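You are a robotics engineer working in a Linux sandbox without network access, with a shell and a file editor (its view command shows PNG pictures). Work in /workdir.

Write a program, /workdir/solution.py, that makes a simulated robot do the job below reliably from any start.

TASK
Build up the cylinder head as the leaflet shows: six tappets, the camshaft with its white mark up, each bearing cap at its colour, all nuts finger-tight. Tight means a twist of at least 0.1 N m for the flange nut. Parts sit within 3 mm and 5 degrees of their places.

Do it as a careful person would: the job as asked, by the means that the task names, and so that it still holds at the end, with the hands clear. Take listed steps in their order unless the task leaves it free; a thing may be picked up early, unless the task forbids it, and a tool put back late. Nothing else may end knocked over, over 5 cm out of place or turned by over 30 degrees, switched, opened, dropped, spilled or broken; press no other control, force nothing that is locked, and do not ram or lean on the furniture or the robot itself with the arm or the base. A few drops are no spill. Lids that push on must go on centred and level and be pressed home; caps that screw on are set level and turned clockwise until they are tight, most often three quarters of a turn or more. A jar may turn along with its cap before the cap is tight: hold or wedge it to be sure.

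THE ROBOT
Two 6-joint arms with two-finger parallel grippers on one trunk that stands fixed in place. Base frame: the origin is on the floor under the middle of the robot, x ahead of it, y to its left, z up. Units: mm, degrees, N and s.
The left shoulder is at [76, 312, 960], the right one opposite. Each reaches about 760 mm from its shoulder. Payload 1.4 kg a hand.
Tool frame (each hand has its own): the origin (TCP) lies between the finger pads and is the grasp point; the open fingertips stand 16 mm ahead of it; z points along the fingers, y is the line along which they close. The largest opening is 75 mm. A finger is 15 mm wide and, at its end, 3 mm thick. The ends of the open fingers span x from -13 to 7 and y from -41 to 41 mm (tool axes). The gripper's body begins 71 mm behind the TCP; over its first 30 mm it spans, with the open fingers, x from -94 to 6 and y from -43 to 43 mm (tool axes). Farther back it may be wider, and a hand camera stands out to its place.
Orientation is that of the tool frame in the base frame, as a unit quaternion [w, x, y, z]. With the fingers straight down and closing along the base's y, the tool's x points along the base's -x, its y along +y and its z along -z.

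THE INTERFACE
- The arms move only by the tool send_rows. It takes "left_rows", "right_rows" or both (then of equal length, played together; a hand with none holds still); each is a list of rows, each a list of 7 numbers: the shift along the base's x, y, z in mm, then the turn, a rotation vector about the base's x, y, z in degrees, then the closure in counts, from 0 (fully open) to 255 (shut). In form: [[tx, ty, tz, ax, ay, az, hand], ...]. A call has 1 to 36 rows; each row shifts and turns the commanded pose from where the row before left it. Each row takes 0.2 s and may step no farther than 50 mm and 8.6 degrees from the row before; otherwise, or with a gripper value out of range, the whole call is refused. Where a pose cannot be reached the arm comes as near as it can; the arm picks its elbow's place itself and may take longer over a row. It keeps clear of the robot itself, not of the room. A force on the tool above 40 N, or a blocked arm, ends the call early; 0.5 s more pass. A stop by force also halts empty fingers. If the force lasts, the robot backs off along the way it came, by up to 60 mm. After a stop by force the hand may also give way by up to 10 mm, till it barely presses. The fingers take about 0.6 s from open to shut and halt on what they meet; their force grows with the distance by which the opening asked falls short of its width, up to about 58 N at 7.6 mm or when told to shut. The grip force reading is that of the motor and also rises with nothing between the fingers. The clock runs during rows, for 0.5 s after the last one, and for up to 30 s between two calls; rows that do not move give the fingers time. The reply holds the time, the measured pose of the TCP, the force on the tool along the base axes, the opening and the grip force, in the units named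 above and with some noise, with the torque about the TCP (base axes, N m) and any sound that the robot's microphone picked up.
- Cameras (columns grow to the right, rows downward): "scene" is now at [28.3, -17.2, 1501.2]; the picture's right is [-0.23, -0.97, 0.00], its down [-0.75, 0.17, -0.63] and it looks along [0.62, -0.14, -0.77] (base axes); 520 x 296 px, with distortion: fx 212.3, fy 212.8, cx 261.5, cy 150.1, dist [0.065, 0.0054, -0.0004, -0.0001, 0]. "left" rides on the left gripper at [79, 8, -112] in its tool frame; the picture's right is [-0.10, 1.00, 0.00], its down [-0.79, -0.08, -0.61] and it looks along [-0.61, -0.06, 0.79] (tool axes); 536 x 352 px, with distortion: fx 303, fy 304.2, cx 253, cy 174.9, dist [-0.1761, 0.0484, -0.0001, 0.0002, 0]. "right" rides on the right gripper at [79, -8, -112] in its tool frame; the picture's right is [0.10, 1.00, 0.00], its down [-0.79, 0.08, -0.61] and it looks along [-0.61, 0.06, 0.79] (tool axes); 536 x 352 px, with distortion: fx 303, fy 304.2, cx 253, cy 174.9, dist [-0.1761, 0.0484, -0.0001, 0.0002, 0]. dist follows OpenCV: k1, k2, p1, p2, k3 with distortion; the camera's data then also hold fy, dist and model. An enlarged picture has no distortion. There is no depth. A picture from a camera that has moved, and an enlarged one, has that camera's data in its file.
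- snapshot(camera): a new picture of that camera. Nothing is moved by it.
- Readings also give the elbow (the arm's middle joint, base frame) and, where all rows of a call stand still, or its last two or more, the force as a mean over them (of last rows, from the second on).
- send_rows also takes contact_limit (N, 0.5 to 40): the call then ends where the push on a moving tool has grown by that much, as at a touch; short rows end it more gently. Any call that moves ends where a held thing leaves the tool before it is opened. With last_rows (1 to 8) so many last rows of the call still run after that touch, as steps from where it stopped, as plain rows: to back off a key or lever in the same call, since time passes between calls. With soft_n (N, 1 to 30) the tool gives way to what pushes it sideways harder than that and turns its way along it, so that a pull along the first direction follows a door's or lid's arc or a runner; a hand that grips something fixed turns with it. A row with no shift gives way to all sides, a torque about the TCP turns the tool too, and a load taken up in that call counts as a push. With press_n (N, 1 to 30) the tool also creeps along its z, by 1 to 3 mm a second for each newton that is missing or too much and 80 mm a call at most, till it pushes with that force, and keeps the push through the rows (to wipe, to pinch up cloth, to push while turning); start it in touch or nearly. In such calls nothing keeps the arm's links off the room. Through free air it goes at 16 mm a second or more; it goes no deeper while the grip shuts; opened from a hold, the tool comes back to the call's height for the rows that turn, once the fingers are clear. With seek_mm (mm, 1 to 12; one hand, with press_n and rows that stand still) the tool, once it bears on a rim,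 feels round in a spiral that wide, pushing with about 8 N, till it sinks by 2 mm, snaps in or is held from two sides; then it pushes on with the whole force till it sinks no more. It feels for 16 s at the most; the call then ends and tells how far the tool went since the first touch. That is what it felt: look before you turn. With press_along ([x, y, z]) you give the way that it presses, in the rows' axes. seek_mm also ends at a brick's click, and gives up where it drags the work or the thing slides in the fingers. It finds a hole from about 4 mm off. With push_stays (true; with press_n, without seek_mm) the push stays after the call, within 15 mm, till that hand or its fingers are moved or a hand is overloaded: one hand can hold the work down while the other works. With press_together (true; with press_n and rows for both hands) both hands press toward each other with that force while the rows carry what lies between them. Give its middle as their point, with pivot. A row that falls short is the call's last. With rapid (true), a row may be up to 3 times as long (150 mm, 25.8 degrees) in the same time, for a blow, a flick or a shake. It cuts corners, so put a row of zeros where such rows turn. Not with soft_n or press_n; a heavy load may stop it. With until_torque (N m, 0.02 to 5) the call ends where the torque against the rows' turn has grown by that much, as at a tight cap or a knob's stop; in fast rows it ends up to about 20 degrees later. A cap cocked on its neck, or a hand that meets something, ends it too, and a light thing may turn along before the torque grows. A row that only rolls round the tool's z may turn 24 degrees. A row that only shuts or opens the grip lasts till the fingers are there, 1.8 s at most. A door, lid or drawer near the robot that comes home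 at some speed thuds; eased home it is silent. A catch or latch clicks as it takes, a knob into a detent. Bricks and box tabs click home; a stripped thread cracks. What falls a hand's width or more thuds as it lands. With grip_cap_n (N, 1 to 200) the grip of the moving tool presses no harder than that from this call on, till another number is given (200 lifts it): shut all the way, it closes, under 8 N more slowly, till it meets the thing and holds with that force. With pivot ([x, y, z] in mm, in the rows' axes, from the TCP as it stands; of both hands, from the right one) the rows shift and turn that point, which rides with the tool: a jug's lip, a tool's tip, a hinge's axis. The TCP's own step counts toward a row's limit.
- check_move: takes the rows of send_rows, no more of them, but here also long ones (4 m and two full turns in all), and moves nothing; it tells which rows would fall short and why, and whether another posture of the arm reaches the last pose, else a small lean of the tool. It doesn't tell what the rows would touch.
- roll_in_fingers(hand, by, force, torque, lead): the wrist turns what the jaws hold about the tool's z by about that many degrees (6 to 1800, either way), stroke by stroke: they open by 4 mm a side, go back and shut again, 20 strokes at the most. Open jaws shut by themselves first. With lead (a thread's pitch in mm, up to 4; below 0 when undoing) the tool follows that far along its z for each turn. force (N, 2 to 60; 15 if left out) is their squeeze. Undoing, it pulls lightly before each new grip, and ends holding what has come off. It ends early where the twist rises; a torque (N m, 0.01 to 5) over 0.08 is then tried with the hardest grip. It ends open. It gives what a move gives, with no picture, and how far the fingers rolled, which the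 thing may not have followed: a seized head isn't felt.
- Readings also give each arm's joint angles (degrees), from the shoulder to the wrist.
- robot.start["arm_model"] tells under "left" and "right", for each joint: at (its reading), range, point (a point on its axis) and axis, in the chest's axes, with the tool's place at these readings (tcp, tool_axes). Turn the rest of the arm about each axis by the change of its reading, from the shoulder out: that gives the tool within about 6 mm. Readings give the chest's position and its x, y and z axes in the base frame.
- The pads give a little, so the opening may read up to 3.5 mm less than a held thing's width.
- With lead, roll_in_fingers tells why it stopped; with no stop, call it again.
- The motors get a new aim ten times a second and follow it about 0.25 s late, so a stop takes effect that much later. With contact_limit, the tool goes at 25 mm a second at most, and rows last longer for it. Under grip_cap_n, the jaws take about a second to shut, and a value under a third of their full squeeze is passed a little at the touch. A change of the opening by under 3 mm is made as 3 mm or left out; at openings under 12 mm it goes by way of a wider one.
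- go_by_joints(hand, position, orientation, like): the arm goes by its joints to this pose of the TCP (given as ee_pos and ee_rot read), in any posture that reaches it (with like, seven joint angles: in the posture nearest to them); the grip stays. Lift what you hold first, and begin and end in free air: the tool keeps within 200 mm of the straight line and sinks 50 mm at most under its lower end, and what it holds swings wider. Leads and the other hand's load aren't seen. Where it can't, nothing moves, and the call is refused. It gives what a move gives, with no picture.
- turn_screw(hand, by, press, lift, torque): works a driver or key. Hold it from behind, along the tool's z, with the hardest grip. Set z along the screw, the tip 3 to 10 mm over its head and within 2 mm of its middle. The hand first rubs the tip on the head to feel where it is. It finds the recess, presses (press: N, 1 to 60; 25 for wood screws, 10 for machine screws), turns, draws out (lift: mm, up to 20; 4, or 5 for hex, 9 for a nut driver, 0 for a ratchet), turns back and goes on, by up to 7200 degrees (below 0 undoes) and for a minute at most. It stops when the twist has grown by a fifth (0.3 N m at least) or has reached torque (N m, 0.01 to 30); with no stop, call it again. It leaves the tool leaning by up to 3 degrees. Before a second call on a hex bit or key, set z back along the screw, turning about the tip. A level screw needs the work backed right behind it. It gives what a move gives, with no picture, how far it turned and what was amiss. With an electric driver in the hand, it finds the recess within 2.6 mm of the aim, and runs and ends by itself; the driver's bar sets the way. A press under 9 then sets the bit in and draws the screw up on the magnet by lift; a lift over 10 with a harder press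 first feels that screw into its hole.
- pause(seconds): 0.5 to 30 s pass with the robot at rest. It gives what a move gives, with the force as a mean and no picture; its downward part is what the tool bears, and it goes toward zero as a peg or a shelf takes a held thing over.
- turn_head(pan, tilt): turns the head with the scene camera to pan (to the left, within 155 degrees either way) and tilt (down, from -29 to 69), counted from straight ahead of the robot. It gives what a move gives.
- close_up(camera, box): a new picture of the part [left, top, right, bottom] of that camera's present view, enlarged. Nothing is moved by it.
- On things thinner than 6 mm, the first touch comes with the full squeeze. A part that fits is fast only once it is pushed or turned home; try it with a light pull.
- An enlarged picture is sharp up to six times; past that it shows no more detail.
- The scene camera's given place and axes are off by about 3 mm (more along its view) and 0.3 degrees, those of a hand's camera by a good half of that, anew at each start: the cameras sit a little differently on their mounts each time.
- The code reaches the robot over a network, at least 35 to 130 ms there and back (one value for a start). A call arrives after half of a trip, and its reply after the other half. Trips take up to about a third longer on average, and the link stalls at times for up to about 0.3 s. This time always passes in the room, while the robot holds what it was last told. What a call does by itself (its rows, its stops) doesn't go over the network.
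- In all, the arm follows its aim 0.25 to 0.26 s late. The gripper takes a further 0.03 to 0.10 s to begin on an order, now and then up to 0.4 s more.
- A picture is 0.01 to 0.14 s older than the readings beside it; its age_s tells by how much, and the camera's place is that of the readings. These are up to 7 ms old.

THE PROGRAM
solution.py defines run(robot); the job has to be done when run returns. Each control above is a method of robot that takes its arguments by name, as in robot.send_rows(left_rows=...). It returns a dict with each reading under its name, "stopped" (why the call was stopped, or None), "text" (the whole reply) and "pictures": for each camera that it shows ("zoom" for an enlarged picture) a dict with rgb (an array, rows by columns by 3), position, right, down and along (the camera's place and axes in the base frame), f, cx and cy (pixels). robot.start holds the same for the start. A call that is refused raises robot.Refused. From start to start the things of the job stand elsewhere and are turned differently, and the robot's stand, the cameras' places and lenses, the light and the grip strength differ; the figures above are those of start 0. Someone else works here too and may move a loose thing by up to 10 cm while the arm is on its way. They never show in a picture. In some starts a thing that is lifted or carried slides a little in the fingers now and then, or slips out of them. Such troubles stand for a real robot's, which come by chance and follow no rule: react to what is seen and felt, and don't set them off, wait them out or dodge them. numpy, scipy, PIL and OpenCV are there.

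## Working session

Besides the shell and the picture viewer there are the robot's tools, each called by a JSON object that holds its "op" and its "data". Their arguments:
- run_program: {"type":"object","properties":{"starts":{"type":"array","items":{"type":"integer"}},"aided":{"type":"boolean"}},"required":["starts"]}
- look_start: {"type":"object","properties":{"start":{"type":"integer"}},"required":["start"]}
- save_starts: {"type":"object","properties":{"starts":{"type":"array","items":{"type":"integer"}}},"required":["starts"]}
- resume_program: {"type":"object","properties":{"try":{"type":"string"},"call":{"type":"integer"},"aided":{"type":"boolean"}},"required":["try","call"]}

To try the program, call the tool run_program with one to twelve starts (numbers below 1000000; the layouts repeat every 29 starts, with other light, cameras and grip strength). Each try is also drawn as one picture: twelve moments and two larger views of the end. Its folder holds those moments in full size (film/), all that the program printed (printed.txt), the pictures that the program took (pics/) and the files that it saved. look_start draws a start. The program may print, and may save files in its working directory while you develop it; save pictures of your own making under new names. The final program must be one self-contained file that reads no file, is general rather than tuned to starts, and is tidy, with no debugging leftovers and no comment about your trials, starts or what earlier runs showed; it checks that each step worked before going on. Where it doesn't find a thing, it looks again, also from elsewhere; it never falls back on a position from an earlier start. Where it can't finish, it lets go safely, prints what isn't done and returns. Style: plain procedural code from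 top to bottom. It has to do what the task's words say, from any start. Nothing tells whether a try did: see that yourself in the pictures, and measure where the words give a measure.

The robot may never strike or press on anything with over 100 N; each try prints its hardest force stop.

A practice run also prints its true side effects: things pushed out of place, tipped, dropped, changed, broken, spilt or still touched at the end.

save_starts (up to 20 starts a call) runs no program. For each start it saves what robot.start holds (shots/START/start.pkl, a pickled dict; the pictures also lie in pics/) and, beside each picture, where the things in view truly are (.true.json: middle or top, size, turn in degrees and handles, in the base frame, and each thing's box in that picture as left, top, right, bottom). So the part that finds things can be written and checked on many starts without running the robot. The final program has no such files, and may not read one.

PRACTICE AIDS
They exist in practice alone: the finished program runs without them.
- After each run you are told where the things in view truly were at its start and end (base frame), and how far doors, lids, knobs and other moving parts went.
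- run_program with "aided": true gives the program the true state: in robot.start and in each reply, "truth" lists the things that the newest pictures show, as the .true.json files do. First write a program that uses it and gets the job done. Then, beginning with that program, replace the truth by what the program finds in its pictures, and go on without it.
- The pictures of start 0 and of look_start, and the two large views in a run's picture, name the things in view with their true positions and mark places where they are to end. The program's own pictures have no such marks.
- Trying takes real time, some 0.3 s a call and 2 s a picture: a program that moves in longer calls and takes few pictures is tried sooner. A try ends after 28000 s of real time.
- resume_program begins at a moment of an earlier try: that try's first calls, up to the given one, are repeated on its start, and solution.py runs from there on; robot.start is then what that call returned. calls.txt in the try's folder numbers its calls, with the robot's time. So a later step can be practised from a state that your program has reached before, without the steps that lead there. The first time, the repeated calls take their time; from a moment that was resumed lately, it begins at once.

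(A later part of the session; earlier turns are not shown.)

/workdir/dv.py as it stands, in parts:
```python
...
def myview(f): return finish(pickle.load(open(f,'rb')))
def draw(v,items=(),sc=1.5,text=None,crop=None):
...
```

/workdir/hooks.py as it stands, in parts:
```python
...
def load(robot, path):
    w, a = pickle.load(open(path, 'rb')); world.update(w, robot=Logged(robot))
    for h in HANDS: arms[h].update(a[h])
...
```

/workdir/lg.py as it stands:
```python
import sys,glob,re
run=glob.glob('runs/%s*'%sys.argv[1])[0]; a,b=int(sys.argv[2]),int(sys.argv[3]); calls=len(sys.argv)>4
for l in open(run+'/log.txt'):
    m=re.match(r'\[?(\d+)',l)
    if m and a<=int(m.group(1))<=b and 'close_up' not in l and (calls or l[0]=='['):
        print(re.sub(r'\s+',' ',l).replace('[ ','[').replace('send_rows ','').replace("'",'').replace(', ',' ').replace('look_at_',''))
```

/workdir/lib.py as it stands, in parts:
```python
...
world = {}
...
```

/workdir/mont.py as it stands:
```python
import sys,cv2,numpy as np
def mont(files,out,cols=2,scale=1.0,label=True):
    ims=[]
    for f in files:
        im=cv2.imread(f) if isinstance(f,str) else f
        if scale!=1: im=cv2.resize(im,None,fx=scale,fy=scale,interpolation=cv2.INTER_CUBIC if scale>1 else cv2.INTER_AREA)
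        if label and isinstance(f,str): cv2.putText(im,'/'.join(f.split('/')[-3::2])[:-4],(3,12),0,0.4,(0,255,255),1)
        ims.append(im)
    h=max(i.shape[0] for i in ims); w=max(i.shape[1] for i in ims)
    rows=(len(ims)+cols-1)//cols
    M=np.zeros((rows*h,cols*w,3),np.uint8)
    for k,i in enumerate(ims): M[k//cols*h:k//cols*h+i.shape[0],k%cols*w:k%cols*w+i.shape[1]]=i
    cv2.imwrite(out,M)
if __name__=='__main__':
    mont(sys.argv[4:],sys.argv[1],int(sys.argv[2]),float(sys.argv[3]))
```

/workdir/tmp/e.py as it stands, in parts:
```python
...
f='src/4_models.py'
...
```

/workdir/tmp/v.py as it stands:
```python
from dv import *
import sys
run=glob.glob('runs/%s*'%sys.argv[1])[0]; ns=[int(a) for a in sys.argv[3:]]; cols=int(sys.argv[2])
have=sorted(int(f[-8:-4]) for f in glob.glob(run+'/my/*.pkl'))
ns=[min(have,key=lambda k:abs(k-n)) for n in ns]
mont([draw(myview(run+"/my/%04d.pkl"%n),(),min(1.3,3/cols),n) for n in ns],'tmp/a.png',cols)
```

```bash
cd /workdir && N=200 ./py dig.py 028
```

```text
# runs/028_start29
[26] tappet [-22. 340.] -> [0. 100.] left az -20 tilt 50 >az-70 s7 !![34]At the tappet: the tappet has slipped out | None
[47] tappet [-34. 246.] -> [0. 100.] left az 20 tilt 50 >az-70 s7 Lw | z-12.4
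[86] tappet [-96. 227.] -> [0. 60.] left az 20 tilt 45 >az-50 s1 L | None
[126] tappet [-118. 431.] -> [0. 60.] left az 50 tilt 45 >az-40 s1 LwwLwwLww !![209]At the tappet: the tappet does not go in D | z-12.4
[229] tappet [-216. 56.] -> [0. 20.] left az 0 tilt 45 >az-40 s4 Lw | z-12.0
[268] tappet [21. 246.] -> [0. -20.] left az 10 tilt 50 >az-40 s1 Lw | z-12.9
[299] tappet [19. 309.] -> [0. -60.] left az 20 tilt 55 !![301]At the tappet: the tappet is not where it was | None
[314] tappet [78. 223.] -> [0. -60.] left az -10 tilt 55 >az-40 s4 >az-40 s4 LwwLwwLww !![393]At the tappet: the tappet does not go in D | None
[411] tappet [-219. 60.] -> [0. -60.] right az 10 tilt 38 >az40 s1 Lw | z-11.9
[445] tappet [18. 308.] -> [0. -100.] left az 0 tilt 45 via [-131. 49.] cpu 3 !![447]At the tappet: the tappet is not where it was | None
[460] tappet [18. 308.] -> [0. -100.] left az 0 tilt 45 via [-131. 49.] !![462]At the tappet: the tappet is not where it was | None V V V V V !![487]At the tappet: no hand can bring the tappet to its place | None V V V V V V V V V V V V V V V !![536]At the tap
# runs/028_start32
[28] tappet [82. 339.] -> [0. 100.] left az 0 tilt 45 >az-90 s7 L | z-10.5
[53] tappet [-94. 416.] -> [0. 60.] left az 20 tilt 10 !![55]At the tappet: the tappet is not where it was | None
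[68] tappet [-126. 281.] -> [0. 60.] left az 0 tilt 10 >az-90 s7 Lw | z-12.2
[101] tappet [-53. 477.] -> [0. 20.] left az 60 tilt 38 >az-90 s7 >az-90 s7 Lw | z-10.9
[133] tappet [-6. 221.] -> [0. -20.] left az 10 tilt 30 via [-119. 59.] cpu 5 D
[150] tappet [-120. 55.] -> [0. -20.] right az 20 tilt 38 >az90 s7 Lw | z-12.1
[181] tappet [131. 236.] -> [0. -60.] left az -10 tilt 45 via [-209. -52.] cpu 6 D
[197] tappet [-207. -53.] -> [0. -60.] right az 70 tilt 10 >az90 s7 Lw | z-10.2
[229] tappet [255. 241.] -> [0. -100.] left az 0 tilt 58 via [-208. -162.] cpu 5 D
[246] tappet [-207. -163.] -> [0. -100.] right az 100 tilt -10 >az-90 s7 Lw | z-12.4
[287] camshaft [-117. -207.] -> [0. 0.] right az 95 tilt 30 >az0 s7 Lww | z26.1 [0.4, -0.0, 26.1, -0.1, -0.2, -0.1]
[348] red cap [105. -237.] -> [0. 80.] right az -26 tilt 30 via [-164. 4.] D
[365] red cap [-163. 5.] -> [0. 80.] left az 0 tilt 20 >az0 s22 Lw | z26.7
[397] yellow cap [15. -451.] -> [0. 0.] right az -67 tilt 30 >az0 s22 Lw | z27.6
[434] blue cap [18. -239.] -> [0. -80.] right az 17 tilt 20 >az0 s22 Lw | z26.1
[476] nut [25. 266.] -> [24. 0.] left az -15 tilt 30 >az-30 s2 L | z52.1
[510] right 45 90 -30 !![575]At the nut: the right arm cannot reach that far !![577]While clearing away: the right arm cannot reach that far !![578]While clearing away: the right arm cannot reach that far !![579]While clearing away: the right arm cannot reach 
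[589] nut [-47. 290.] -> [-24. 0.] left az -53 tilt 30 >az-30 s2 L | z51.8
[613] left 30 25 -95 | z44.7 | nut z 51.4 51.4 49.9 48.8 47.6 46.2 45.1 44.6 44.3 44.0 44.0 44.0
[675] nut [-113. 202.] -> [24. 80.] left az -79 tilt 30 >az-20 s2 Lw | None
[716] nut [-168. 276.] -> [24. 80.] left az 61 tilt 30 >az-20 s2 Lw | z51.5
[757] left 38 -40 -95 | z44.7 | nut z 50.7 50.8 49.8 48.8 47.7 46.6 45.4 45.2 44.9 44.7 44.5 44.3 44.0 43.8 43.7 43.6
[876] nut [-214. 242.] -> [-24. 80.] left az -97 tilt 20 >az-30 s2 Lw | None
[912] nut [-235. 327.] -> [-24. 80.] left az 88 tilt 20 >az-30 s2 Lw | z52.2
[952] left 10 30 -30 | z45.0 | nut z 52.2 51.2 50.2 49.3 48.0 47.0 46.4 45.0 44.8 44.6 44.6 44.3 44.2 44.4 44.3 43.9 43.6 43.4 43.5
[1139] nut [-85. -289.] -> [24. -80.] right az -1 tilt 20 !![1141]At the nut: the nut is not where it was | None V !![1156]At the nut: no hand can bring the nut to its place | None V !![1171]At the nut: no hand can bring the nut to its place | None V !![1186]A
# runs/028_start37
[28] tappet [83. 218.] -> [0. 100.] left az -10 tilt 38 >az-80 s7 Lw | z-10.6
[53] tappet [-19. 343.] -> [0. 60.] left az 0 tilt 10 >az-90 s7 Lw | z-11.0
[84] tappet [106. 368.] -> [0. 20.] left az 20 tilt 38 cpu 3 >az-90 s7 Lw | z-12.0
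[113] tappet [-25. 233.] -> [0. -20.] right az 30 tilt 45 >az90 s7 Lw | z-10.8
[142] tappet [42. 338.] -> [0. -60.] left az -30 tilt 30 via [-163. -48.] cpu 6 D
[156] tappet [-166. -51.] -> [0. -60.] right az 109 tilt 0 >az90 s7 L | z-11.8 V !![188]At the tappet: no hand can bring the tappet to its place | None V !![203]At the tappet: no hand can bring the tappet to its place | None V !![218]At the tappet: no hand can
# runs/028_start40
[28] tappet [-119. 178.] -> [0. 100.] right az 70 tilt 10 >az90 s7 L | z-11.9
[57] tappet [-70. 266.] -> [0. 60.] right az 160 tilt 0 >az-80 s1 L | z-11.1
[86] tappet [66. 220.] -> [0. 20.] left az 0 tilt 45 cpu 3 >az-90 s7 Lw | z-12.2
[114] tappet [77. 287.] -> [0. -20.] right az 40 tilt 45 >az90 s7 L | z-12.3
[139] tappet [33. 341.] -> [0. -60.] left az 20 tilt 38 via [-162. -19.] cpu 6 D
[154] tappet [-163. -22.] -> [0. -60.] right az 80 tilt 0 >az90 s7 Lw | z-11.0
[186] tappet [203. 205.] -> [0. -100.] left az -20 tilt 50 via [-162. -19.] cpu 6 D
[203] tappet [-162. -22.] -> [0. -100.] right az 80 tilt 0 >az-90 s7 Lw | z-12.5
[240] camshaft [-184. -240.] -> [0. 0.] right az 82 tilt 20 >az0 s7 !![251]At the camshaft: the camshaft has slipped out | None
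[264] camshaft [-165. -250.] -> [0. 0.] right az 82 tilt 20 >az0 s7 Lw | z25.8 [0.5, -0.1, 25.8, -0.1, -0.2, -0.2]
[319] red cap [-75. -216.] -> [0. 80.] right az -10 tilt 10 >az0 s22 Lw | z26.3
[350] yellow cap [-28. -313.] -> [0. 0.] right az 65 tilt 10 >az0 s22 Lw | z26.5
[381] blue cap [118. -254.] -> [0. -80.] right az -58 tilt 20 >az0 s22 Lw | z26.8
[417] nut [-215. 199.] -> [24. 0.] right az 97 tilt 20 >az20 s2 Lw | z51.5
[442] right 10 80 -40 | z45.1 | nut z 51.0 50.6 49.4 48.2 47.4 45.8 45.1 45.0 44.5 44.2 43.7 43.6 43.8
[523] nut [-146. 272.] -> [-24. 0.] right az 54 tilt 20 >az20 s2 Lww | None
[560] nut [-201. 61.] -> [-24. 0.] right az 72 tilt 10 >az20 s2 L | z51.8
[585] right 10 82 -37 | z44.3 | nut z 50.5 50.8 49.6 48.3 47.0 45.8 44.9 44.5 44.4 44.0 43.4 43.7 43.8
[657] nut [-110. 84.] -> [24. 80.] right az -5 tilt 20 >az30 s2 L | z51.5
[696] right 20 100 40 | z43.9 | nut z 51.3 51.3 49.9 48.5 47.2 46.1 45.0 44.9 44.7 44.6 44.4 44.2 44.0 43.8 43.8 43.7
[797] nut [-67. 323.] -> [-24. 80.] left az -76 tilt 30 >az-40 s2 >az-40 s2 L | z52.1
[822] right 10 132 72 | z44.2 | nut z 51.4 51.0 49.9 48.6 47.3 45.8 45.2 45.1 44.3 44.7 44.6 44.4 44.3 44.1 44.0 43.6 43.5 43.4
[947] nut [-100. 384.] -> [24. -80.] right az 56 tilt 38 >az-20 s2 L | z52.0
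[973] right 10 70 -50 | z44.3 V V V V V V | nut z 51.2 50.6 49.6 48.5 47.2 46.0 45.0 44.4 44.2 43.6 43.4 43.6
[1052] nut [-181. -141.] -> [-24. -80.] right az -60 tilt 20 !![1054]At the nut: the nut is not where it was | None V V V V V V V
[1084] nut [-199. -155.] -> [-24. -80.] right az -23 tilt 0 !![1087]At the nut: the nut is not where it was | None V V V V V V V
[1117] nut [-199. -156.] -> [-24. -80.] right az -25 tilt 0 !![1120]At the nut: the nut is not where it was !![1132]Giving up: the nut could not be fitted !![1134]Not done: the nut at (-24, -80) on the head
```

```bash
cd /workdir && N=120 ./py lg.py 028_start32 684 714 c | cut -c1-200
```

```text
684 {left_rows: 1 grip_cap_n: 40} t 1437.5 ([413.0 203.5 762.8] [0.0 0.6 0.9] [0.04 0.04 -0.01] 13.7 37.1) [] 
[684] set_fingers 13.7 
685 {left_rows: 5} t 1439.0 ([414.4 202.9 790.8] [-0.8 -0.1 -2.7] [0.01 -0.02 -0.03] 13.7 37.0) [] 
[686] load 0.75 [6.39 -0.38 19.1 ] 
[686] pick [-3.88 0.37 19.77 0.01 150.4 0.03] 
[686] attitude_for az -20 sink 2 
687 {left_rows: 6} t 1441.4 ([424.5 201.8 909.1] [0.1 0.8 -1.1] [-0.01 -0.08 -0.05] 13.7 37.3) [] 
688 {left_rows: 9} t 1443.8 ([547.4 75.9 948.4] [-4.3 2.5 -1.6] [-0.01 -0.02 -0.09] 13.7 36.9) [] 
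[689] load 0.76 [6.4 -0.43 19.13] 
[690] sight left 18 0.65 [0.6 0.3 0.2 -0.2 -0. 0.4] chi 13.3 q [24. 42. 58. 49. 91. 7.] 
[690] work 0.65 [26.62 79.99 93.52 -0.05 0. -0. ] 
691 {left_rows: 7} t 1446.6 ([544.7 77.6 916.1] [5.7 -3.3 0.4] [0.02 0.01 0.04] 13.7 36.8) [] 
[692] load 0.75 [6.37 -0.43 19.19] 
[693] sight left 8 0.63 [-0.8 -0.1 -1.2 -0.1 0.2 -0. ] chi 7.5 q [24. 42. 65. 43. 91. 8.] 
[693] work 0.63 [22.84 80.85 60.04 0.24 1.15 0. ] 
694 {left_rows: 17} t 1451.5 ([546.1 77.0 921.3] [-5.0 2.0 -1.9] [-0.02 -0.07 -0.02] 13.7 37.2) [] 
[694] nudge [0. 0. 0. -0.42 0. 0.33] [0. 0.03 -1.12 0.82 0.41 1.97] 
695 {left_rows: 5} t 1453.1 ([545.8 76.8 916.9] [-2.8 1.0 -1.9] [-0.04 -0.04 -0.02] 13.7 36.9) [] 
[695] nudge [0. 0.38 0. -0.15 0. 0. ] [0. 0.64 -0.3 0.28 0.09 0.81] 
696 {left_rows: 17} t 1457.0 ([544.6 77.1 918.0] [-5.8 2.0 -2.3] [-0.01 -0.02 -0.03] 13.7 37.1) [] 
[696] nudge [0. 0. 0. -0.17 0. -0.44] [0. 0.05 -0.47 0.81 0.38 0.91] 
697 {left_rows: 5} t 1458.6 ([545.3 77.9 919.2] [-2.2 2.0 -0.7] [-0.06 -0.01 -0.04] 13.7 37.2) [] 
[697] nudge [0. 0. 0. -0.5 0. 0. ] [0. -0.01 -0.23 0.19 0.2 0.39] 
[697] settle 3.55 [23.08 80.89 63.71 -0.45 1.83 0.01] 
[698] load 0.76 [6.34 -0.47 19.3 ] 
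[698] sight left 0 0.67 [0.2 -0.1 0.3 -0. -0.1 -0. ] chi 0.3 q [24. 42. 63. 45. 92. 12.] 
[698] work 0.67 [23.32 80.69 63.94 -0.57 1.77 0.01] 
699 {left_rows: 17} t 1462.8 ([543.2 78.5 918.2] [-2.5 0.7 -0.2] [-0.05 0.02 -0.03] 13.7 37.2) [] 
[699] nudge [0. 0. 0. -0.39 0. 0.35] [0. 0.04 -0.02 0.6 0.42 1.48] 
700 {left_rows: 17} t 1466.8 ([544.7 78.3 920.7] [-2.1 0.2 0.6] [-0.01 -0.03 0.0] 13.7 37.0) [] 
[700] nudge [0. 0. 0. -0.91 0. 0.51] [0. 0.04 -0.54 0.23 0.42 1.31] 
701 {left_rows: 17} t 1470.8 ([542.6 79.0 911.8] [-1.8 1.4 -1.6] [-0.04 -0.04 -0.03] 13.7 36.9) [] 
[701] nudge [0. 0.47 0. -0.59 0. 0.76] [0. 0.96 -0.04 0.48 0.37 1.49] 
702 {left_rows: 17} t 1474.8 ([542.7 79.2 912.3] [-1.6 0.9 0.1] [0.01 0.01 -0.05] 13.7 37.2) [] 
[702] nudge [0. -0.45 0. -0.98 0. 0.8 ] [0. -0.06 -0. 0.09 0.3 1.2 ] 
[702] settle 7.84 [20.25 82.48 57.26 -1.24 3.33 0.05] 
[703] load 0.75 [6.38 -0.42 19.23] 
[703] sight left 0 0.59 [-0.1 0.1 -0. 0. 0. -0. ] chi 0.1 q [24. 43. 62. 46. 94. 17.] 
[703] work 0.59 [20.11 82.61 57.28 -1.01 3.3 0.04] 
704 {left_rows: 17} t 1479.0 ([542.3 79.4 913.8] [-1.3 1.2 0.5] [0.0 0.04 -0.02] 13.7 37.1) [] 
[704] nudge [0. -0.38 0. -1.05 0. 0.82] [0. -0.14 -0.11 0.3 0.32 1.02] 
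705 {left_rows: 17} t 1483.0 ([542.9 80.1 913.7] [-3.3 1.8 0.5] [0.02 0.0 0.02] 13.7 36.6) [] 
[705] nudge [0. 0. 0. -1.25 -0.28 0. ] [0. 0.05 -0.07 0. 0.34 0. ] 
706 {left_rows: 17} t 1486.9 ([542.9 80.6 913.4] [-5.6 2.3 -0.8] [-0.02 -0.05 0.0] 13.7 36.5) [] 
[706] nudge [0. 0. 0. -1.19 -0.62 0. ] [0. 0.01 0.02 0.02 -0.12 0. ] 
707 {left_rows: 17} t 1490.9 ([542.2 79.0 913.7] [0.3 0.8 1.0] [-0.01 0.0 -0.03] 13.7 37.0) [] 
[707] nudge [0. 0. 0. -1.23 -0.5 0. ] [0. 0.04 -0.12 0.1 -0.41 0. ] 
[707] settle 8.79 [19.65 82.34 58.69 -1.36 3.42 0.05] 
[708] load 0.75 [6.37 -0.42 19.25] 
[708] sight left 0 0.58 [-0.1 -0.2 -0. -0. 0. -0. ] chi 0.5 q [24. 43. 62. 47. 94. 18.] 
[708] work 0.58 [19.53 82.1 58.62 -1.33 3.43 0.05] 
709 {left_rows: 6} t 1492.9 ([540.4 79.5 910.5] [-4.6 1.8 1.8] [-0.03 -0.02 -0.02] 13.7 36.9) [] 
[709] land [17.65 83.01 55.54 -1.06 4.02 0.05] [0.02 1.06 1.43 -0.22 -1.12 -2. ] 
[710] load 0.74 [6.43 -0.4 19.12] 
[710] sight left 0 0.51 [0.3 -0.2 0.5 -0. -0.1 -0. ] chi 4.4 q [24. 44. 62. 47. 94. 18.] 
[710] work 0.51 [17.85 82.88 56.13 -1.13 3.75 0.05] 
711 {left_rows: 22} t 1498.2 ([542.8 79.9 909.1] [-2.4 -0.4 6.1] [0.03 0.06 0.03] 12.0 40.6) [] 
[711] work_in [21.34 83.21 54.29 0.78 1.16 -0. ] [-0.09 0.97 2.77 -1. -1.86 -2.47] 
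[712] load 0.36 [6.4 -0.42 18.92] 
[712] sight left 0 0.59 [0.2 -0.4 0.6 -0.1 -0.1 -0. ] chi 0.9 q [24. 42. 66. 42. 92. 9.] 
[712] work 0.59 [21.46 82.74 55.04 0.52 0.11 -0. ] 
713 {left_rows: 6} t 1500.4 ([542.3 80.3 911.6] [-2.4 1.1 -0.7] [-0.05 -0.01 -0.05] 19.1 0.0) [heard: thud] 
714 {left_rows: 5} t 1502.0 ([541.8 81.5 942.7] [-7.4 3.6 -2.6] [-0.02 -0.07 -0.07] 19.1 0.1) [] 
[714] let_go 
```

```bash
cd /workdir && ls runs/028_start32/my | tr '\n' ' ' | grep -o '06[89][0-9]\|07[01][0-9]' | tr '\n' ' '
```

```text
(no output)
```

```bash
cd /workdir && N=120 ./py lg.py 028_start32 510 580 c | cut -c1-190 | grep -v nudge | awk 'NR<14 || NR>52'
```

```text
[510] newly_at [23.76 0.12 52.07 0.04 -0.6 6.88] 
[510] stroke_for ===== right 45 90 -30 
511 {right_rows: 20} t 886.4 ([549.1 0.1 930.7] [-6.7 -2.2 -1.5] [-0.02 -0.02 -0.01] 28.3 0.0) [] 
[512] sight right 18 0.55 [-2.8 2.3 0.9 0.1 0.3 0.3] chi 31.7 q [23. 57. 37. 59. 48. -57.] 
[513] sight right 0 0.5 [0. -0. 0. -0. -0. -0.] chi 1.1 q [23. 57. 37. 59. 48. -57.] 
[513] nut_height 51.1 
514 {right_rows: 6} t 889.0 ([549.7 -0.3 903.8] [7.6 2.8 -0.4] [-0.08 0.07 -0.05] 28.3 0.1) [] 
[515] sight right 0 0.44 [-1. 0.3 -0.7 -0. 0.2 0.1] chi 3.3 q [23. 56. 46. 52. 48. -58.] 
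[515] nut_height 51.4 
516 {right_rows: 17} t 893.3 ([550.3 -0.7 909.5] [4.0 2.1 1.1] [-0.01 0.04 0.03] 28.3 0.1) [] 
[516] settle 0.62 [24.95 -6.65 67.79] 
517 {right_rows: 21 grip_cap_n: 40} t 898.5 ([550.3 22.3 926.3] [-5.3 -4.6 1.2] [-0.02 0.07 0.08] 14.5 39.2) [] 
518 {right_rows: 21} t 903.5 ([548.2 0.8 906.7] [-8.1 -2.3 -1.8] [-0.04 -0.04 -0.06] 27.6 0.0) [] 
546 {right_rows: 21 grip_cap_n: 40} t 1022.6 ([546.4 18.9 911.8] [-4.2 -6.3 -0.2] [-0.03 0.1 0.06] 12.2 37.4) [] 
547 {right_rows: 21} t 1027.6 ([548.4 -0.4 903.8] [-8.1 -2.5 -0.6] [-0.03 -0.06 -0.04] 28.1 0.0) [] 
[548] sight right 0 0.42 [0.3 0.4 1.3 0.1 -0.2 0. ] chi 2.8 q [23. 55. 48. 50. 48. -57.] 
[548] nut_height 46.6 
[548] settle 0.24 [23.51 -5.89 63.81] 
549 {right_rows: 20 grip_cap_n: 40} t 1033.0 ([542.7 17.8 906.0] [-5.1 -5.5 -0.1] [0.0 0.07 0.08] 12.2 37.6) [] 
550 {right_rows: 21} t 1038.1 ([548.8 -0.7 905.7] [-9.0 -2.2 -1.6] [-0.02 -0.04 -0.04] 28.1 0.1) [] 
[550] settle 0.54 [23.42 -6.64 64.59] 
551 {right_rows: 21 grip_cap_n: 40} t 1043.6 ([542.0 17.1 904.1] [-5.4 -4.8 0.4] [0.02 -0.05 0.08] 12.0 41.0) [] 
552 {right_rows: 21} t 1048.8 ([548.7 -1.5 902.5] [-8.6 -2.2 -2.1] [0.0 -0.03 -0.02] 28.1 0.0) [] 
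[552] settle 0.78 [23.44 -7.36 61.43] 
553 {right_rows: 21 grip_cap_n: 40} t 1054.2 ([541.4 16.9 901.7] [-6.9 -7.1 -0.5] [0.11 -0.03 0.05] 15.1 36.0) [] 
554 {right_rows: 21} t 1059.2 ([549.3 0.2 900.6] [-9.0 -2.2 -0.9] [0.02 -0.03 -0.03] 28.1 0.0) [] 
[555] sight right 0 0.4 [-0.1 0.5 1.2 0.1 -0.1 0.1] chi 3.0 q [23. 56. 47. 51. 47. -57.] 
[555] nut_height 45.5 
556 {right_rows: 17} t 1063.5 ([548.3 1.3 901.3] [1.9 0.9 0.9] [0.03 0.03 -0.02] 28.1 0.1) [] 
[556] settle 0.97 [23.8 -5. 61.15] 
557 {right_rows: 20 grip_cap_n: 40} t 1068.7 ([542.5 15.7 898.0] [-6.9 -7.0 -0.4] [0.02 -0.06 0.08] 14.7 36.2) [] 
558 {right_rows: 21} t 1073.6 ([550.7 -0.9 902.5] [-8.7 -3.6 -1.8] [0.02 -0.02 -0.07] 27.8 0.0) [] 
[559] sight right 0 0.43 [-0.9 0.4 0. -0. 0.2 0.1] chi 3.0 q [23. 56. 46. 51. 48. -57.] 
[559] nut_height 45.1 
[559] settle 0.73 [24.33 -6.47 61.53] 
560 {right_rows: 21 grip_cap_n: 40} t 1079.0 ([543.8 18.2 906.4] [-5.1 -6.2 0.5] [-0.01 0.06 0.07] 12.2 39.1) [] 
561 {right_rows: 21} t 1084.0 ([550.2 -1.2 903.0] [-9.3 -2.3 0.0] [0.0 -0.04 -0.05] 28.1 0.1) [] 
[562] sight right 0 0.45 [-0.9 0.1 -0.6 -0.1 0.2 0. ] chi 2.8 q [23. 56. 46. 52. 48. -57.] 
[562] nut_height 44.7 
[562] settle 0.8 [23.69 -7.04 61.42] 
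563 {right_rows: 32 grip_cap_n: 40 until_torque: 0.2} t 1095.2 ([540.4 16.4 898.9] [-5.2 -5.9 0.3] [-0.06 0.04 0.04] 12.0 39.9) [] 
564 {right_rows: 21} t 1100.2 ([549.6 -1.2 904.1] [-8.4 -2.3 -1.5] [0.0 -0.04 -0.04] 28.1 0.0) [] 
[565] sight right 0 0.45 [-0.2 0. 0. -0. 0. 0. ] chi 0.1 q [23. 56. 47. 51. 48. -57.] 
[565] nut_height 44.4 
[565] settle 0.22 [23.87 -7.05 63.21] 
566 {right_rows: 32 grip_cap_n: 40 until_torque: 0.2} t 1110.0 ([541.7 17.2 903.8] [-6.3 -5.6 0.7] [-0.02 0.07 0.12] 12.0 41.3) [] 
567 {right_rows: 21} t 1115.0 ([547.8 1.0 904.5] [-8.9 -1.6 -1.8] [0.0 -0.06 -0.04] 28.1 0.1) [] 
[568] sight right 0 0.45 [0.5 0.2 1.3 0.1 -0.2 -0. ] chi 3.1 q [23. 55. 48. 51. 48. -57.] 
[568] nut_height 44.0 
[568] settle 0.79 [22.91 -4.67 64.76] 
569 {right_rows: 32 grip_cap_n: 40 until_torque: 0.2} t 1123.7 ([541.2 10.0 909.5] [1.0 0.9 0.4] [0.02 0.02 -0.01] 12.2 37.7) [stopped in row 24 (right hand): the torque grew by the amount a
570 {right_rows: 15} t 1127.5 ([548.4 -1.6 903.2] [-8.4 -2.4 -1.5] [-0.01 -0.03 -0.06] 28.1 0.1) [] 
[571] sight right 0 0.48 [-0.8 0. -0.8 -0.1 0.2 0. ] chi 2.7 q [23. 57. 44. 54. 48. -59.] 
[571] nut_height 43.8 
[571] settle 0.97 [21.71 -7.65 61.75] 
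572 {right_rows: 32 grip_cap_n: 40 until_torque: 0.2} t 1130.8 ([541.9 -1.6 909.1] [-4.7 -1.7 -1.5] [0.11 0.07 -0.08] 11.8 52.8) [stopped in row 9 (right hand): the torque grew by the amount
573 {right_rows: 6} t 1132.8 ([552.4 1.3 908.5] [-8.8 -2.6 -1.5] [-0.01 -0.02 -0.09] 27.9 0.1) [] 
[574] sight right 0 0.12 [0. 0. 0. -0. 0. -0.] chi 0.0 q [23. 58. 42. 54. 47. -59.] 
[574] nut_height 44.1 
575 {right_rows: 5} t 1134.6 ([552.1 0.6 927.6] [-3.2 -3.1 1.8] [-0.05 -0.01 -0.08] 28.1 0.2) [] 
[575] TROUBLE At the nut: the right arm cannot reach that far 
576 go_by_joints {hand: left position: [230.0 500.0 1020.0] like: [-43.063199613778956 5.095881924320244 0.0 90.15111536111877 84.75300271456098 90.0 -43.063199613778956] orientation: [3.964
577 {right_rows: 1} t 1136.4 ([549.7 0.4 917.9] [1.0 0.6 -0.4] [0.03 0.07 0.0] 41.9 0.0) [] 
[577] set_fingers 41.9 
[577] TROUBLE While clearing away: the right arm cannot reach that far 
578 {right_rows: 1} t 1137.3 ([551.7 1.3 931.5] [-2.1 -0.7 0.3] [0.01 -0.02 0.03] 55.9 0.0) [] 
[578] set_fingers 55.9 
[578] TROUBLE While clearing away: the right arm cannot reach that far 
579 {right_rows: 1} t 1138.3 ([550.9 1.3 937.8] [-4.9 -3.3 -1.5] [0.08 -0.05 0.0] 69.9 0.0) [] 
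[579] set_fingers 69.9 
[579] TROUBLE While clearing away: the right arm cannot reach that far 
```

```bash
cd /workdir && N=140 ./py lg.py 028_start29 108 175 | cut -c1-130 | grep -v "] load"
```

```text
[108] nudge [0. -0.76 0. 0.51 0. 0. ] [0. -0.01 0.01 0. 0. 0. ] 
[108] settle 3.73 [1.28 59.58 -1.87 2.59 -1.3 -0.03] 
[109] sight left 0 0.41 [-0.6 0.1 -1.1 0.1 0.2 -0. ] chi 5.0 q [24. 55. 59. 19. 72. -17.] 
[109] work 0.41 [0.16 59.68 -2.82 2.34 -0.73 -0.02] 
[110] nudge [0. -0.8 0. 0.28 0. -0.29] [0. -0.06 0.04 0.02 0. -0.19] 
[111] nudge [0. -0.75 0. 0.2 0. 0. ] [0. -0.01 0. 0. 0. 0. ] 
[112] nudge [0. -0.74 0. 0.2 0. 0. ] [0. -0.01 -0.04 0.06 0. 0. ] 
[113] nudge [0. -0.72 0. 0.18 0. 0. ] [0. 0.01 -0.06 0.04 0. 0. ] 
[113] settle 2.75 [0.23 59.82 -2.06 2.43 -0.83 -0.03] 
[114] sight left 0 0.43 [-0. -0. -0.1 0. 0. 0. ] chi 0.2 q [24. 55. 59. 20. 72. -17.] 
[114] work 0.43 [-0.21 60.01 -2.02 2.12 -0.6 -0.02] 
[115] nudge [0. -0.65 0. 0. 0. 0. ] [0. -1.51 0.05 -0.04 0. 0. ] 
[116] nudge [0. 0.76 0. 0.22 0. -0.41] [0. 0.6 0.03 1.02 0. -0.31] 
[117] nudge [0. 0. 0. -0.91 0. 0. ] [0. 0. -0.01 -0.4 0. 0. ] 
[118] nudge [0. 0. 0. -0.49 0. 0. ] [0. 0.02 -0.06 0.02 0. 0. ] 
[118] settle 2.85 [-0.45 60.2 5.86 2.15 -1.03 -0.02] 
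[119] sight left 0 0.44 [-0. -0.2 0.1 -0. -0. -0. ] chi 0.2 q [24. 54. 59. 20. 72. -18.] 
[119] work 0.44 [-0.61 59.99 5.99 1.92 -1.08 -0.01] 
[120] land [-1.67 60.54 -1.63 2.16 -0.55 -0.02] [-0.04 1.6 -0.24 0.3 -0.02 -0.09] 
[121] sight left 0 0.37 [0. 0. 0. -0. 0. -0.] chi 0.0 q [24. 55. 59. 20. 72. -18.] 
[121] work 0.37 [-1.34 61.04 -1.53 2.49 -0.32 -0.03] 
[123] let_go 
[126] newly_at None 
[126] route ===== tappet [-118. 431.] -> [0. 60.] left az 50 tilt 45 via None 
[128] look_at 0.39 [-116.53 431.75 -85.74 0.02 0.03 -0. ] 
[130] look_at 0.47 [-113.92 433.52 -86.26 0.02 0.03 -0. ] 
[131] nudge [0. 0. 0. -1.59 0.38 0. ] [0. -0.02 -0.05 -1.53 0.31 0. ] 
[131] settle 0.38 [-117.85 428.34 -53.77] 
[132] set_fingers 24.5 
[134] pick [-8.44 0.01 32.46 -0.14 135.51 -0.35] 
[134] attitude_for az -40 sink 1 
[137] sight left 18 0.55 [-0.1 -1.6 -0.3 -0.1 0. -0.2] chi 7.7 q [26. 54. 54. 25. 82. -8.] 
[137] work 0.55 [0.92 59.57 22.88 3.53 -1.06 -0.04] 
[140] sight left 8 0.51 [-0.4 -0.6 -0. -0. 0. -0. ] chi 2.1 q [26. 53. 60. 18. 81. -9.] 
[140] work 0.51 [8.02 55.74 23.14 2.54 -4.25 0.07] 
[141] nudge [0. 1.23 0. 1.64 0. -0.34] [0. 0.44 0.5 0.92 -0.12 -0.29] 
[142] nudge [0. 0.71 0. 0. 0. 0. ] [0. 0.01 -0.02 -0.02 0. 0. ] 
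[143] nudge [0. 0.71 0. 0. 0. 0. ] [0. 0.21 -0.3 -0. 0. 0. ] 
[144] nudge [0. 0.6 0. 0.38 0. 0. ] [0. -0.01 -0.11 0.08 0. 0. ] 
[144] settle 3.65 [3.32 58.31 13.23 3.37 -2.85 -0. ] 
[145] sight left 0 0.42 [-0.3 -0.3 -0.3 -0. 0.1 -0. ] chi 1.2 q [26. 53. 60. 19. 81. -9.] 
[145] work 0.42 [2.63 57.28 12.51 3.58 -2.09 -0.03] 
[146] nudge [0. 0.58 0. 0.48 0. -1.23] [0. 0.22 -0.29 -0.1 -0.28 -1.11] 
[147] nudge [0. 0.47 0. 0.88 0.28 0. ] [0. 0.03 -0.01 -0.02 -0.02 0. ] 
[148] nudge [0. 0.44 0. 0.91 0.3 0. ] [0. 0.16 -0.18 -0.07 0.09 0. ] 
[149] nudge [0. 0.35 0. 1.18 0. -0.61] [0. 0.23 -0.38 0.01 0. -0.6 ] 
[149] settle 9.18 [6.71 56.79 12.28 4.21 -3.21 -0.02] 
[150] sight left 0 0.46 [-0.1 -0.4 0.2 -0. -0. -0. ] chi 0.8 q [26. 54. 59. 19. 81. -11.] 
[150] work 0.46 [6.83 56.2 12.09 5.32 -2.2 -0.09] 
[151] nudge [0. 0. 0. 1.71 0. -0.39] [0. -0.02 0.06 0.07 0. -0.39] 
[152] nudge [0. 0. 0. 1.58 0. 0. ] [0. -0.01 0.01 0. 0. 0. ] 
[153] nudge [0. 0. 0. 1.57 0. 0. ] [0. 0. -0.02 -0. 0. 0. ] 
[154] nudge [0. 0. 0. 1.58 0. 0. ] [0. -0.01 0.02 0.02 0. 0. ] 
[154] settle 9.05 [6.55 56.85 11.79 5.6 -2.28 -0.1 ] 
[155] sight left 0 0.43 [0.1 -0.2 0.4 -0. -0. -0. ] chi 2.0 q [26. 54. 59. 19. 81. -12.] 
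[155] work 0.43 [6.85 56.69 12.03 6.08 -2.03 -0.13] 
[156] land [7.21 56.58 10.64 6.07 -2.04 -0.13] [-0.08 2.13 0.6 0.01 0.39 -0.18] 
[157] sight left 0 0.24 [0. 0. 0. 0. 0. 0.] chi 0.0 q [26. 54. 59. 18. 81. -12.] 
[157] work 0.24 [7.21 56.6 10.59 6.28 -1.93 -0.14] 
[158] work_in [11.82 52.53 9.48 2.1 -5.99 0.15] [-0.48 1.94 1.72 5.02 0.16 0.29] 
[159] sight left 0 0.27 [0. 0. 0. -0. 0. 0.] chi 0.0 q [26. 51. 70. 5. 81. -9.] 
[159] work 0.27 [11.65 52.61 9.4 2.51 -5.33 0.11] 
[160] work_in [12.53 51.73 8.91 1.9 -6.02 0.16] [-0.37 2.33 2.37 6.67 0.43 0.27] 
[161] sight left 0 0.23 [0. 0. 0. -0. -0. 0.] chi 0.0 q [26. 50. 71. 3. 80. -9.] 
[161] work 0.23 [12.16 51.68 8.89 2.36 -5.09 0.1 ] 
[164] sight left 8 0.5 [-0.8 0.9 -0.9 -0.1 0.3 0.1] chi 7.6 q [26. 49. 73. 3. 80. -8.] 
[164] work 0.5 [5.75 55.76 11.65 2.27 -3.83 0.06] 
[165] nudge [0. 0. 0. 1.77 0. -1.27] [0. -0.06 0.18 -0.01 0. -1.09] 
[166] nudge [0. 0. 0. 1.59 0. -0.21] [0. -0. 0. 0. 0. -0.2] 
[167] nudge [0. 0. 0. 1.59 0. 0. ] [0. -0. -0.02 0.09 0. 0. ] 
[168] nudge [0. 0. 0. 1.52 0. 0. ] [0. 0. 0.02 0. 0. 0. ] 
[168] settle 7.64 [5.71 57.24 10.99 3.12 -4.33 0.06] 
[169] sight left 0 0.38 [0. 0. 0. 0. -0. -0.] chi 0.0 q [26. 49. 73. 4. 80. -9.] 
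[169] work 0.38 [5.67 57.38 11.05 3.26 -4.37 0.06] 
[170] nudge [0. 0. 0. 1.45 0. 0. ] [0. -0. 0. 0. 0. 0.] 
[171] nudge [0. 0. 0. 1.45 0. 0. ] [0. 0. -0. -0. 0. 0.] 
[172] nudge [0. 0. 0. 1.45 0. 0. ] [0. -0.03 0.03 0.01 0. 0. ] 
[173] nudge [0. 0. 0. 1.41 0. 0. ] [0. -0.01 -0.01 -0.01 0. 0. ] 
[173] settle 7.43 [5.67 57.38 11.31 3.25 -4.39 0.06] 
[174] sight left 0 0.39 [0. 0. 0. -0. -0. 0.] chi 0.0 q [26. 49. 73. 4. 80. -9.] 
[174] work 0.39 [5.28 57.77 11.36 3.3 -4.44 0.06] 
[175] nudge [0. 0. 0. 1.25 0. 0.25] [0. -0.01 0. 0.01 0. 0.18] 
```

```bash
cd /workdir && grep -n "STEP\|newly" runs/028_start29/say.txt | head -12 | cut -c1-120; ./py tmp/v.py 028_start29 2 86 126 128 229; N=100 ./py lg.py 028_start29 296 345 | cut -c1-130 | grep -v "] load"
```

```text
9:[25] STEP tappet (0, 100) 32.9
21:[47] newly_at None
69:[85] newly_at [ -0.01  99.8  -12.36  -1.15  -1.66  -0.  ]
70:[85] STEP tappet (0, 60) 145.2
118:[126] newly_at None
253:[228] newly_at [ -0.15  59.46 -12.39  -0.22   0.03   0.  ]
254:[228] STEP tappet (0, 20) 392.0
303:[267] newly_at [ -0.29  20.33 -11.97  -0.19  -2.4    0.  ]
304:[267] STEP tappet (0, -20) 473.7
338:[298] newly_at [ -0.07 -19.85 -12.87   1.06   0.82  -0.  ]
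339:[298] STEP tappet (0, -60) 529.3
344:[314] newly_at None
[298] newly_at [-0.07 -19.85 -12.87 1.06 0.82 -0. ] 
[298] STEP tappet (0 -60) 529.3 
[299] route ===== tappet [19. 309.] -> [0. -60.] left az 20 tilt 55 via None 
[301] TROUBLE At the tappet: the tappet is not where it was 
[302] set_fingers 61.5 
[313] recognise {camshaft: [[-198 -305]] cap: [[-83 -375] [-64 -267] [130 -253]] tappet: [[19 309] [78 223]] nut: [[-139 347] [-19
[314] newly_at None 
[314] route ===== tappet [78. 223.] -> [0. -60.] left az -10 tilt 55 via None 
[316] look_at 0.5 [80.66 228.48 -90.57 0.06 -0.12 -0. ] 
[318] look_at 0.55 [81.04 224.47 -90.28 0.06 -0.12 -0. ] 
[319] nudge [0. 0. 0. 0. -0.87 0. ] [0. -0.04 -0.03 -0.02 -0.89 0. ] 
[320] nudge [0. 0. 0. 0. 0. -0.18] [0. -0. -0.01 -0. 0. -0.32] 
[321] nudge [0. 0. 0. 0.12 0. 0.16] [0. 0.02 -0.06 0.02 0. 0.11] 
[322] nudge [0. 0. 0. 0.16 0. 0. ] [0. 0.02 0.03 0.11 0. 0. ] 
[322] settle 1.04 [72.12 226.35 -58.02] 
[323] set_fingers 24.5 
[325] pick [-9.05 0.23 31.95 -0.12 125.56 -0.24] 
[325] attitude_for az -40 sink 4 
[329] sight left 18 0.44 [1.1 -4.2 9.8 -0.8 -1.2 -0.2] chi 102.3 q [34. 67. 35. 21. 81. 4.] 
[329] work 0.44 [-0.42 -63.21 39.27 -1.92 5.89 0.15] 
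[329] attitude_for az -40 sink 4 
[333] sight left 18 0.46 [-1.1 -1.2 -0.3 0.1 0. -0.2] chi 7.5 q [34. 61. 50. 9. 82. 3.] 
[333] work 0.46 [-4.21 -57.49 18.26 -2.01 4.5 0.08] 
[336] sight left 8 0.46 [-0.4 -0.8 0.8 -0.2 -0. -0.1] chi 3.6 q [34. 62. 54. 3. 82. 3.] 
[336] work 0.46 [0.7 -60.38 7.25 -3.21 2.43 -0.01] 
[337] nudge [0. 0. 0. -0.1 0. 0. ] [0. -0.08 0.04 -0.17 0. 0. ] 
[338] nudge [0. 0.29 0. 0. 0. 0. ] [0. 0.36 -0.03 -1.01 0.3 -0.07] 
[339] nudge [0. 0. 0. 1.04 0. 1.13] [0. 0.01 0.01 -0.01 0.02 0.56] 
[340] nudge [0. 0. 0. 1.04 0. 0.66] [0. -0.07 0.08 0.01 0.09 0.52] 
[340] settle 4.48 [3.46 -61.64 7.62 -4.19 2.14 -0.04] 
[341] sight left 0 0.33 [0. 0. 0. 0. -0. 0.] chi 0.0 q [34. 62. 54. 2. 82. 4.] 
[341] work 0.33 [4.21 -61.99 7.97 -3.28 1.17 -0.03] 
[342] nudge [0. 0. 0. 1.23 0. 0.61] [0. 0.04 -0.17 0.12 0.07 0.6 ] 
[343] nudge [0. 0. 0. 1.29 0. 0.27] [0. 0.01 -0.04 0.07 0.01 0.32] 
[344] nudge [0. 0. 0. 1.26 0. 0. ] [0. 0. -0.07 0.12 0. 0. ] 
[345] nudge [0. 0. 0. 1.21 0. 0. ] [0. 0. -0.03 0.08 0.02 0. ] 
[345] settle 5.23 [3.71 -62.34 8.31 -3.76 1.75 -0.03] 
```

View /workdir/tmp/a.png

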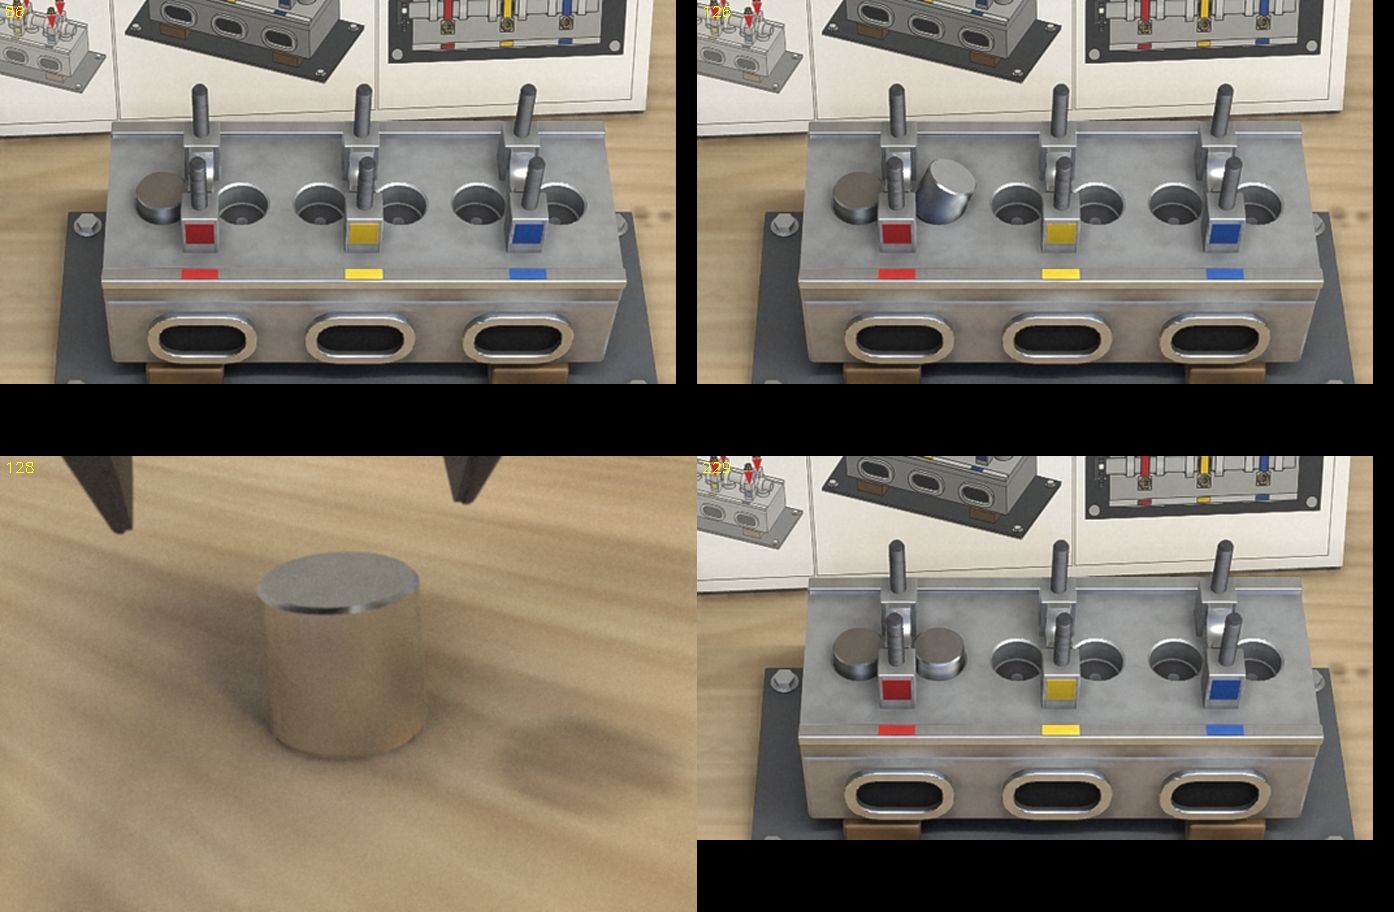

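```bash
cd /workdir && cat > tmp/w.py <<'EOF'
# w.py RUN cols n... : views with the head model at the pose they were taken with
from dv import *
import sys
run=glob.glob('runs/%s*'%sys.argv[1])[0]; ns=[int(a) for a in sys.argv[3:]]; cols=int(sys.argv[2])
have=sorted(int(f[-8:-4]) for f in glob.glob(run+'/my/*.pkl'))
ns=[min(have,key=lambda k:abs(k-n)) for n in ns]
st=sorted(glob.glob(run+'/states/*.pkl')); out=[]
for n in ns:
    w,a=pickle.load(open([f for f in st if int(f[-8:-4])<=n][-1],'rb')); world.update(w)
    out.append(draw(myview(run+"/my/%04d.pkl"%n),[(head_model,np.eye(4))],min(1.3,3/cols),n))
mont(out,'tmp/a.png',cols)
EOF
./py tmp/w.py 028_start29 2 329 333 336 341
```

```text
(no output)
```

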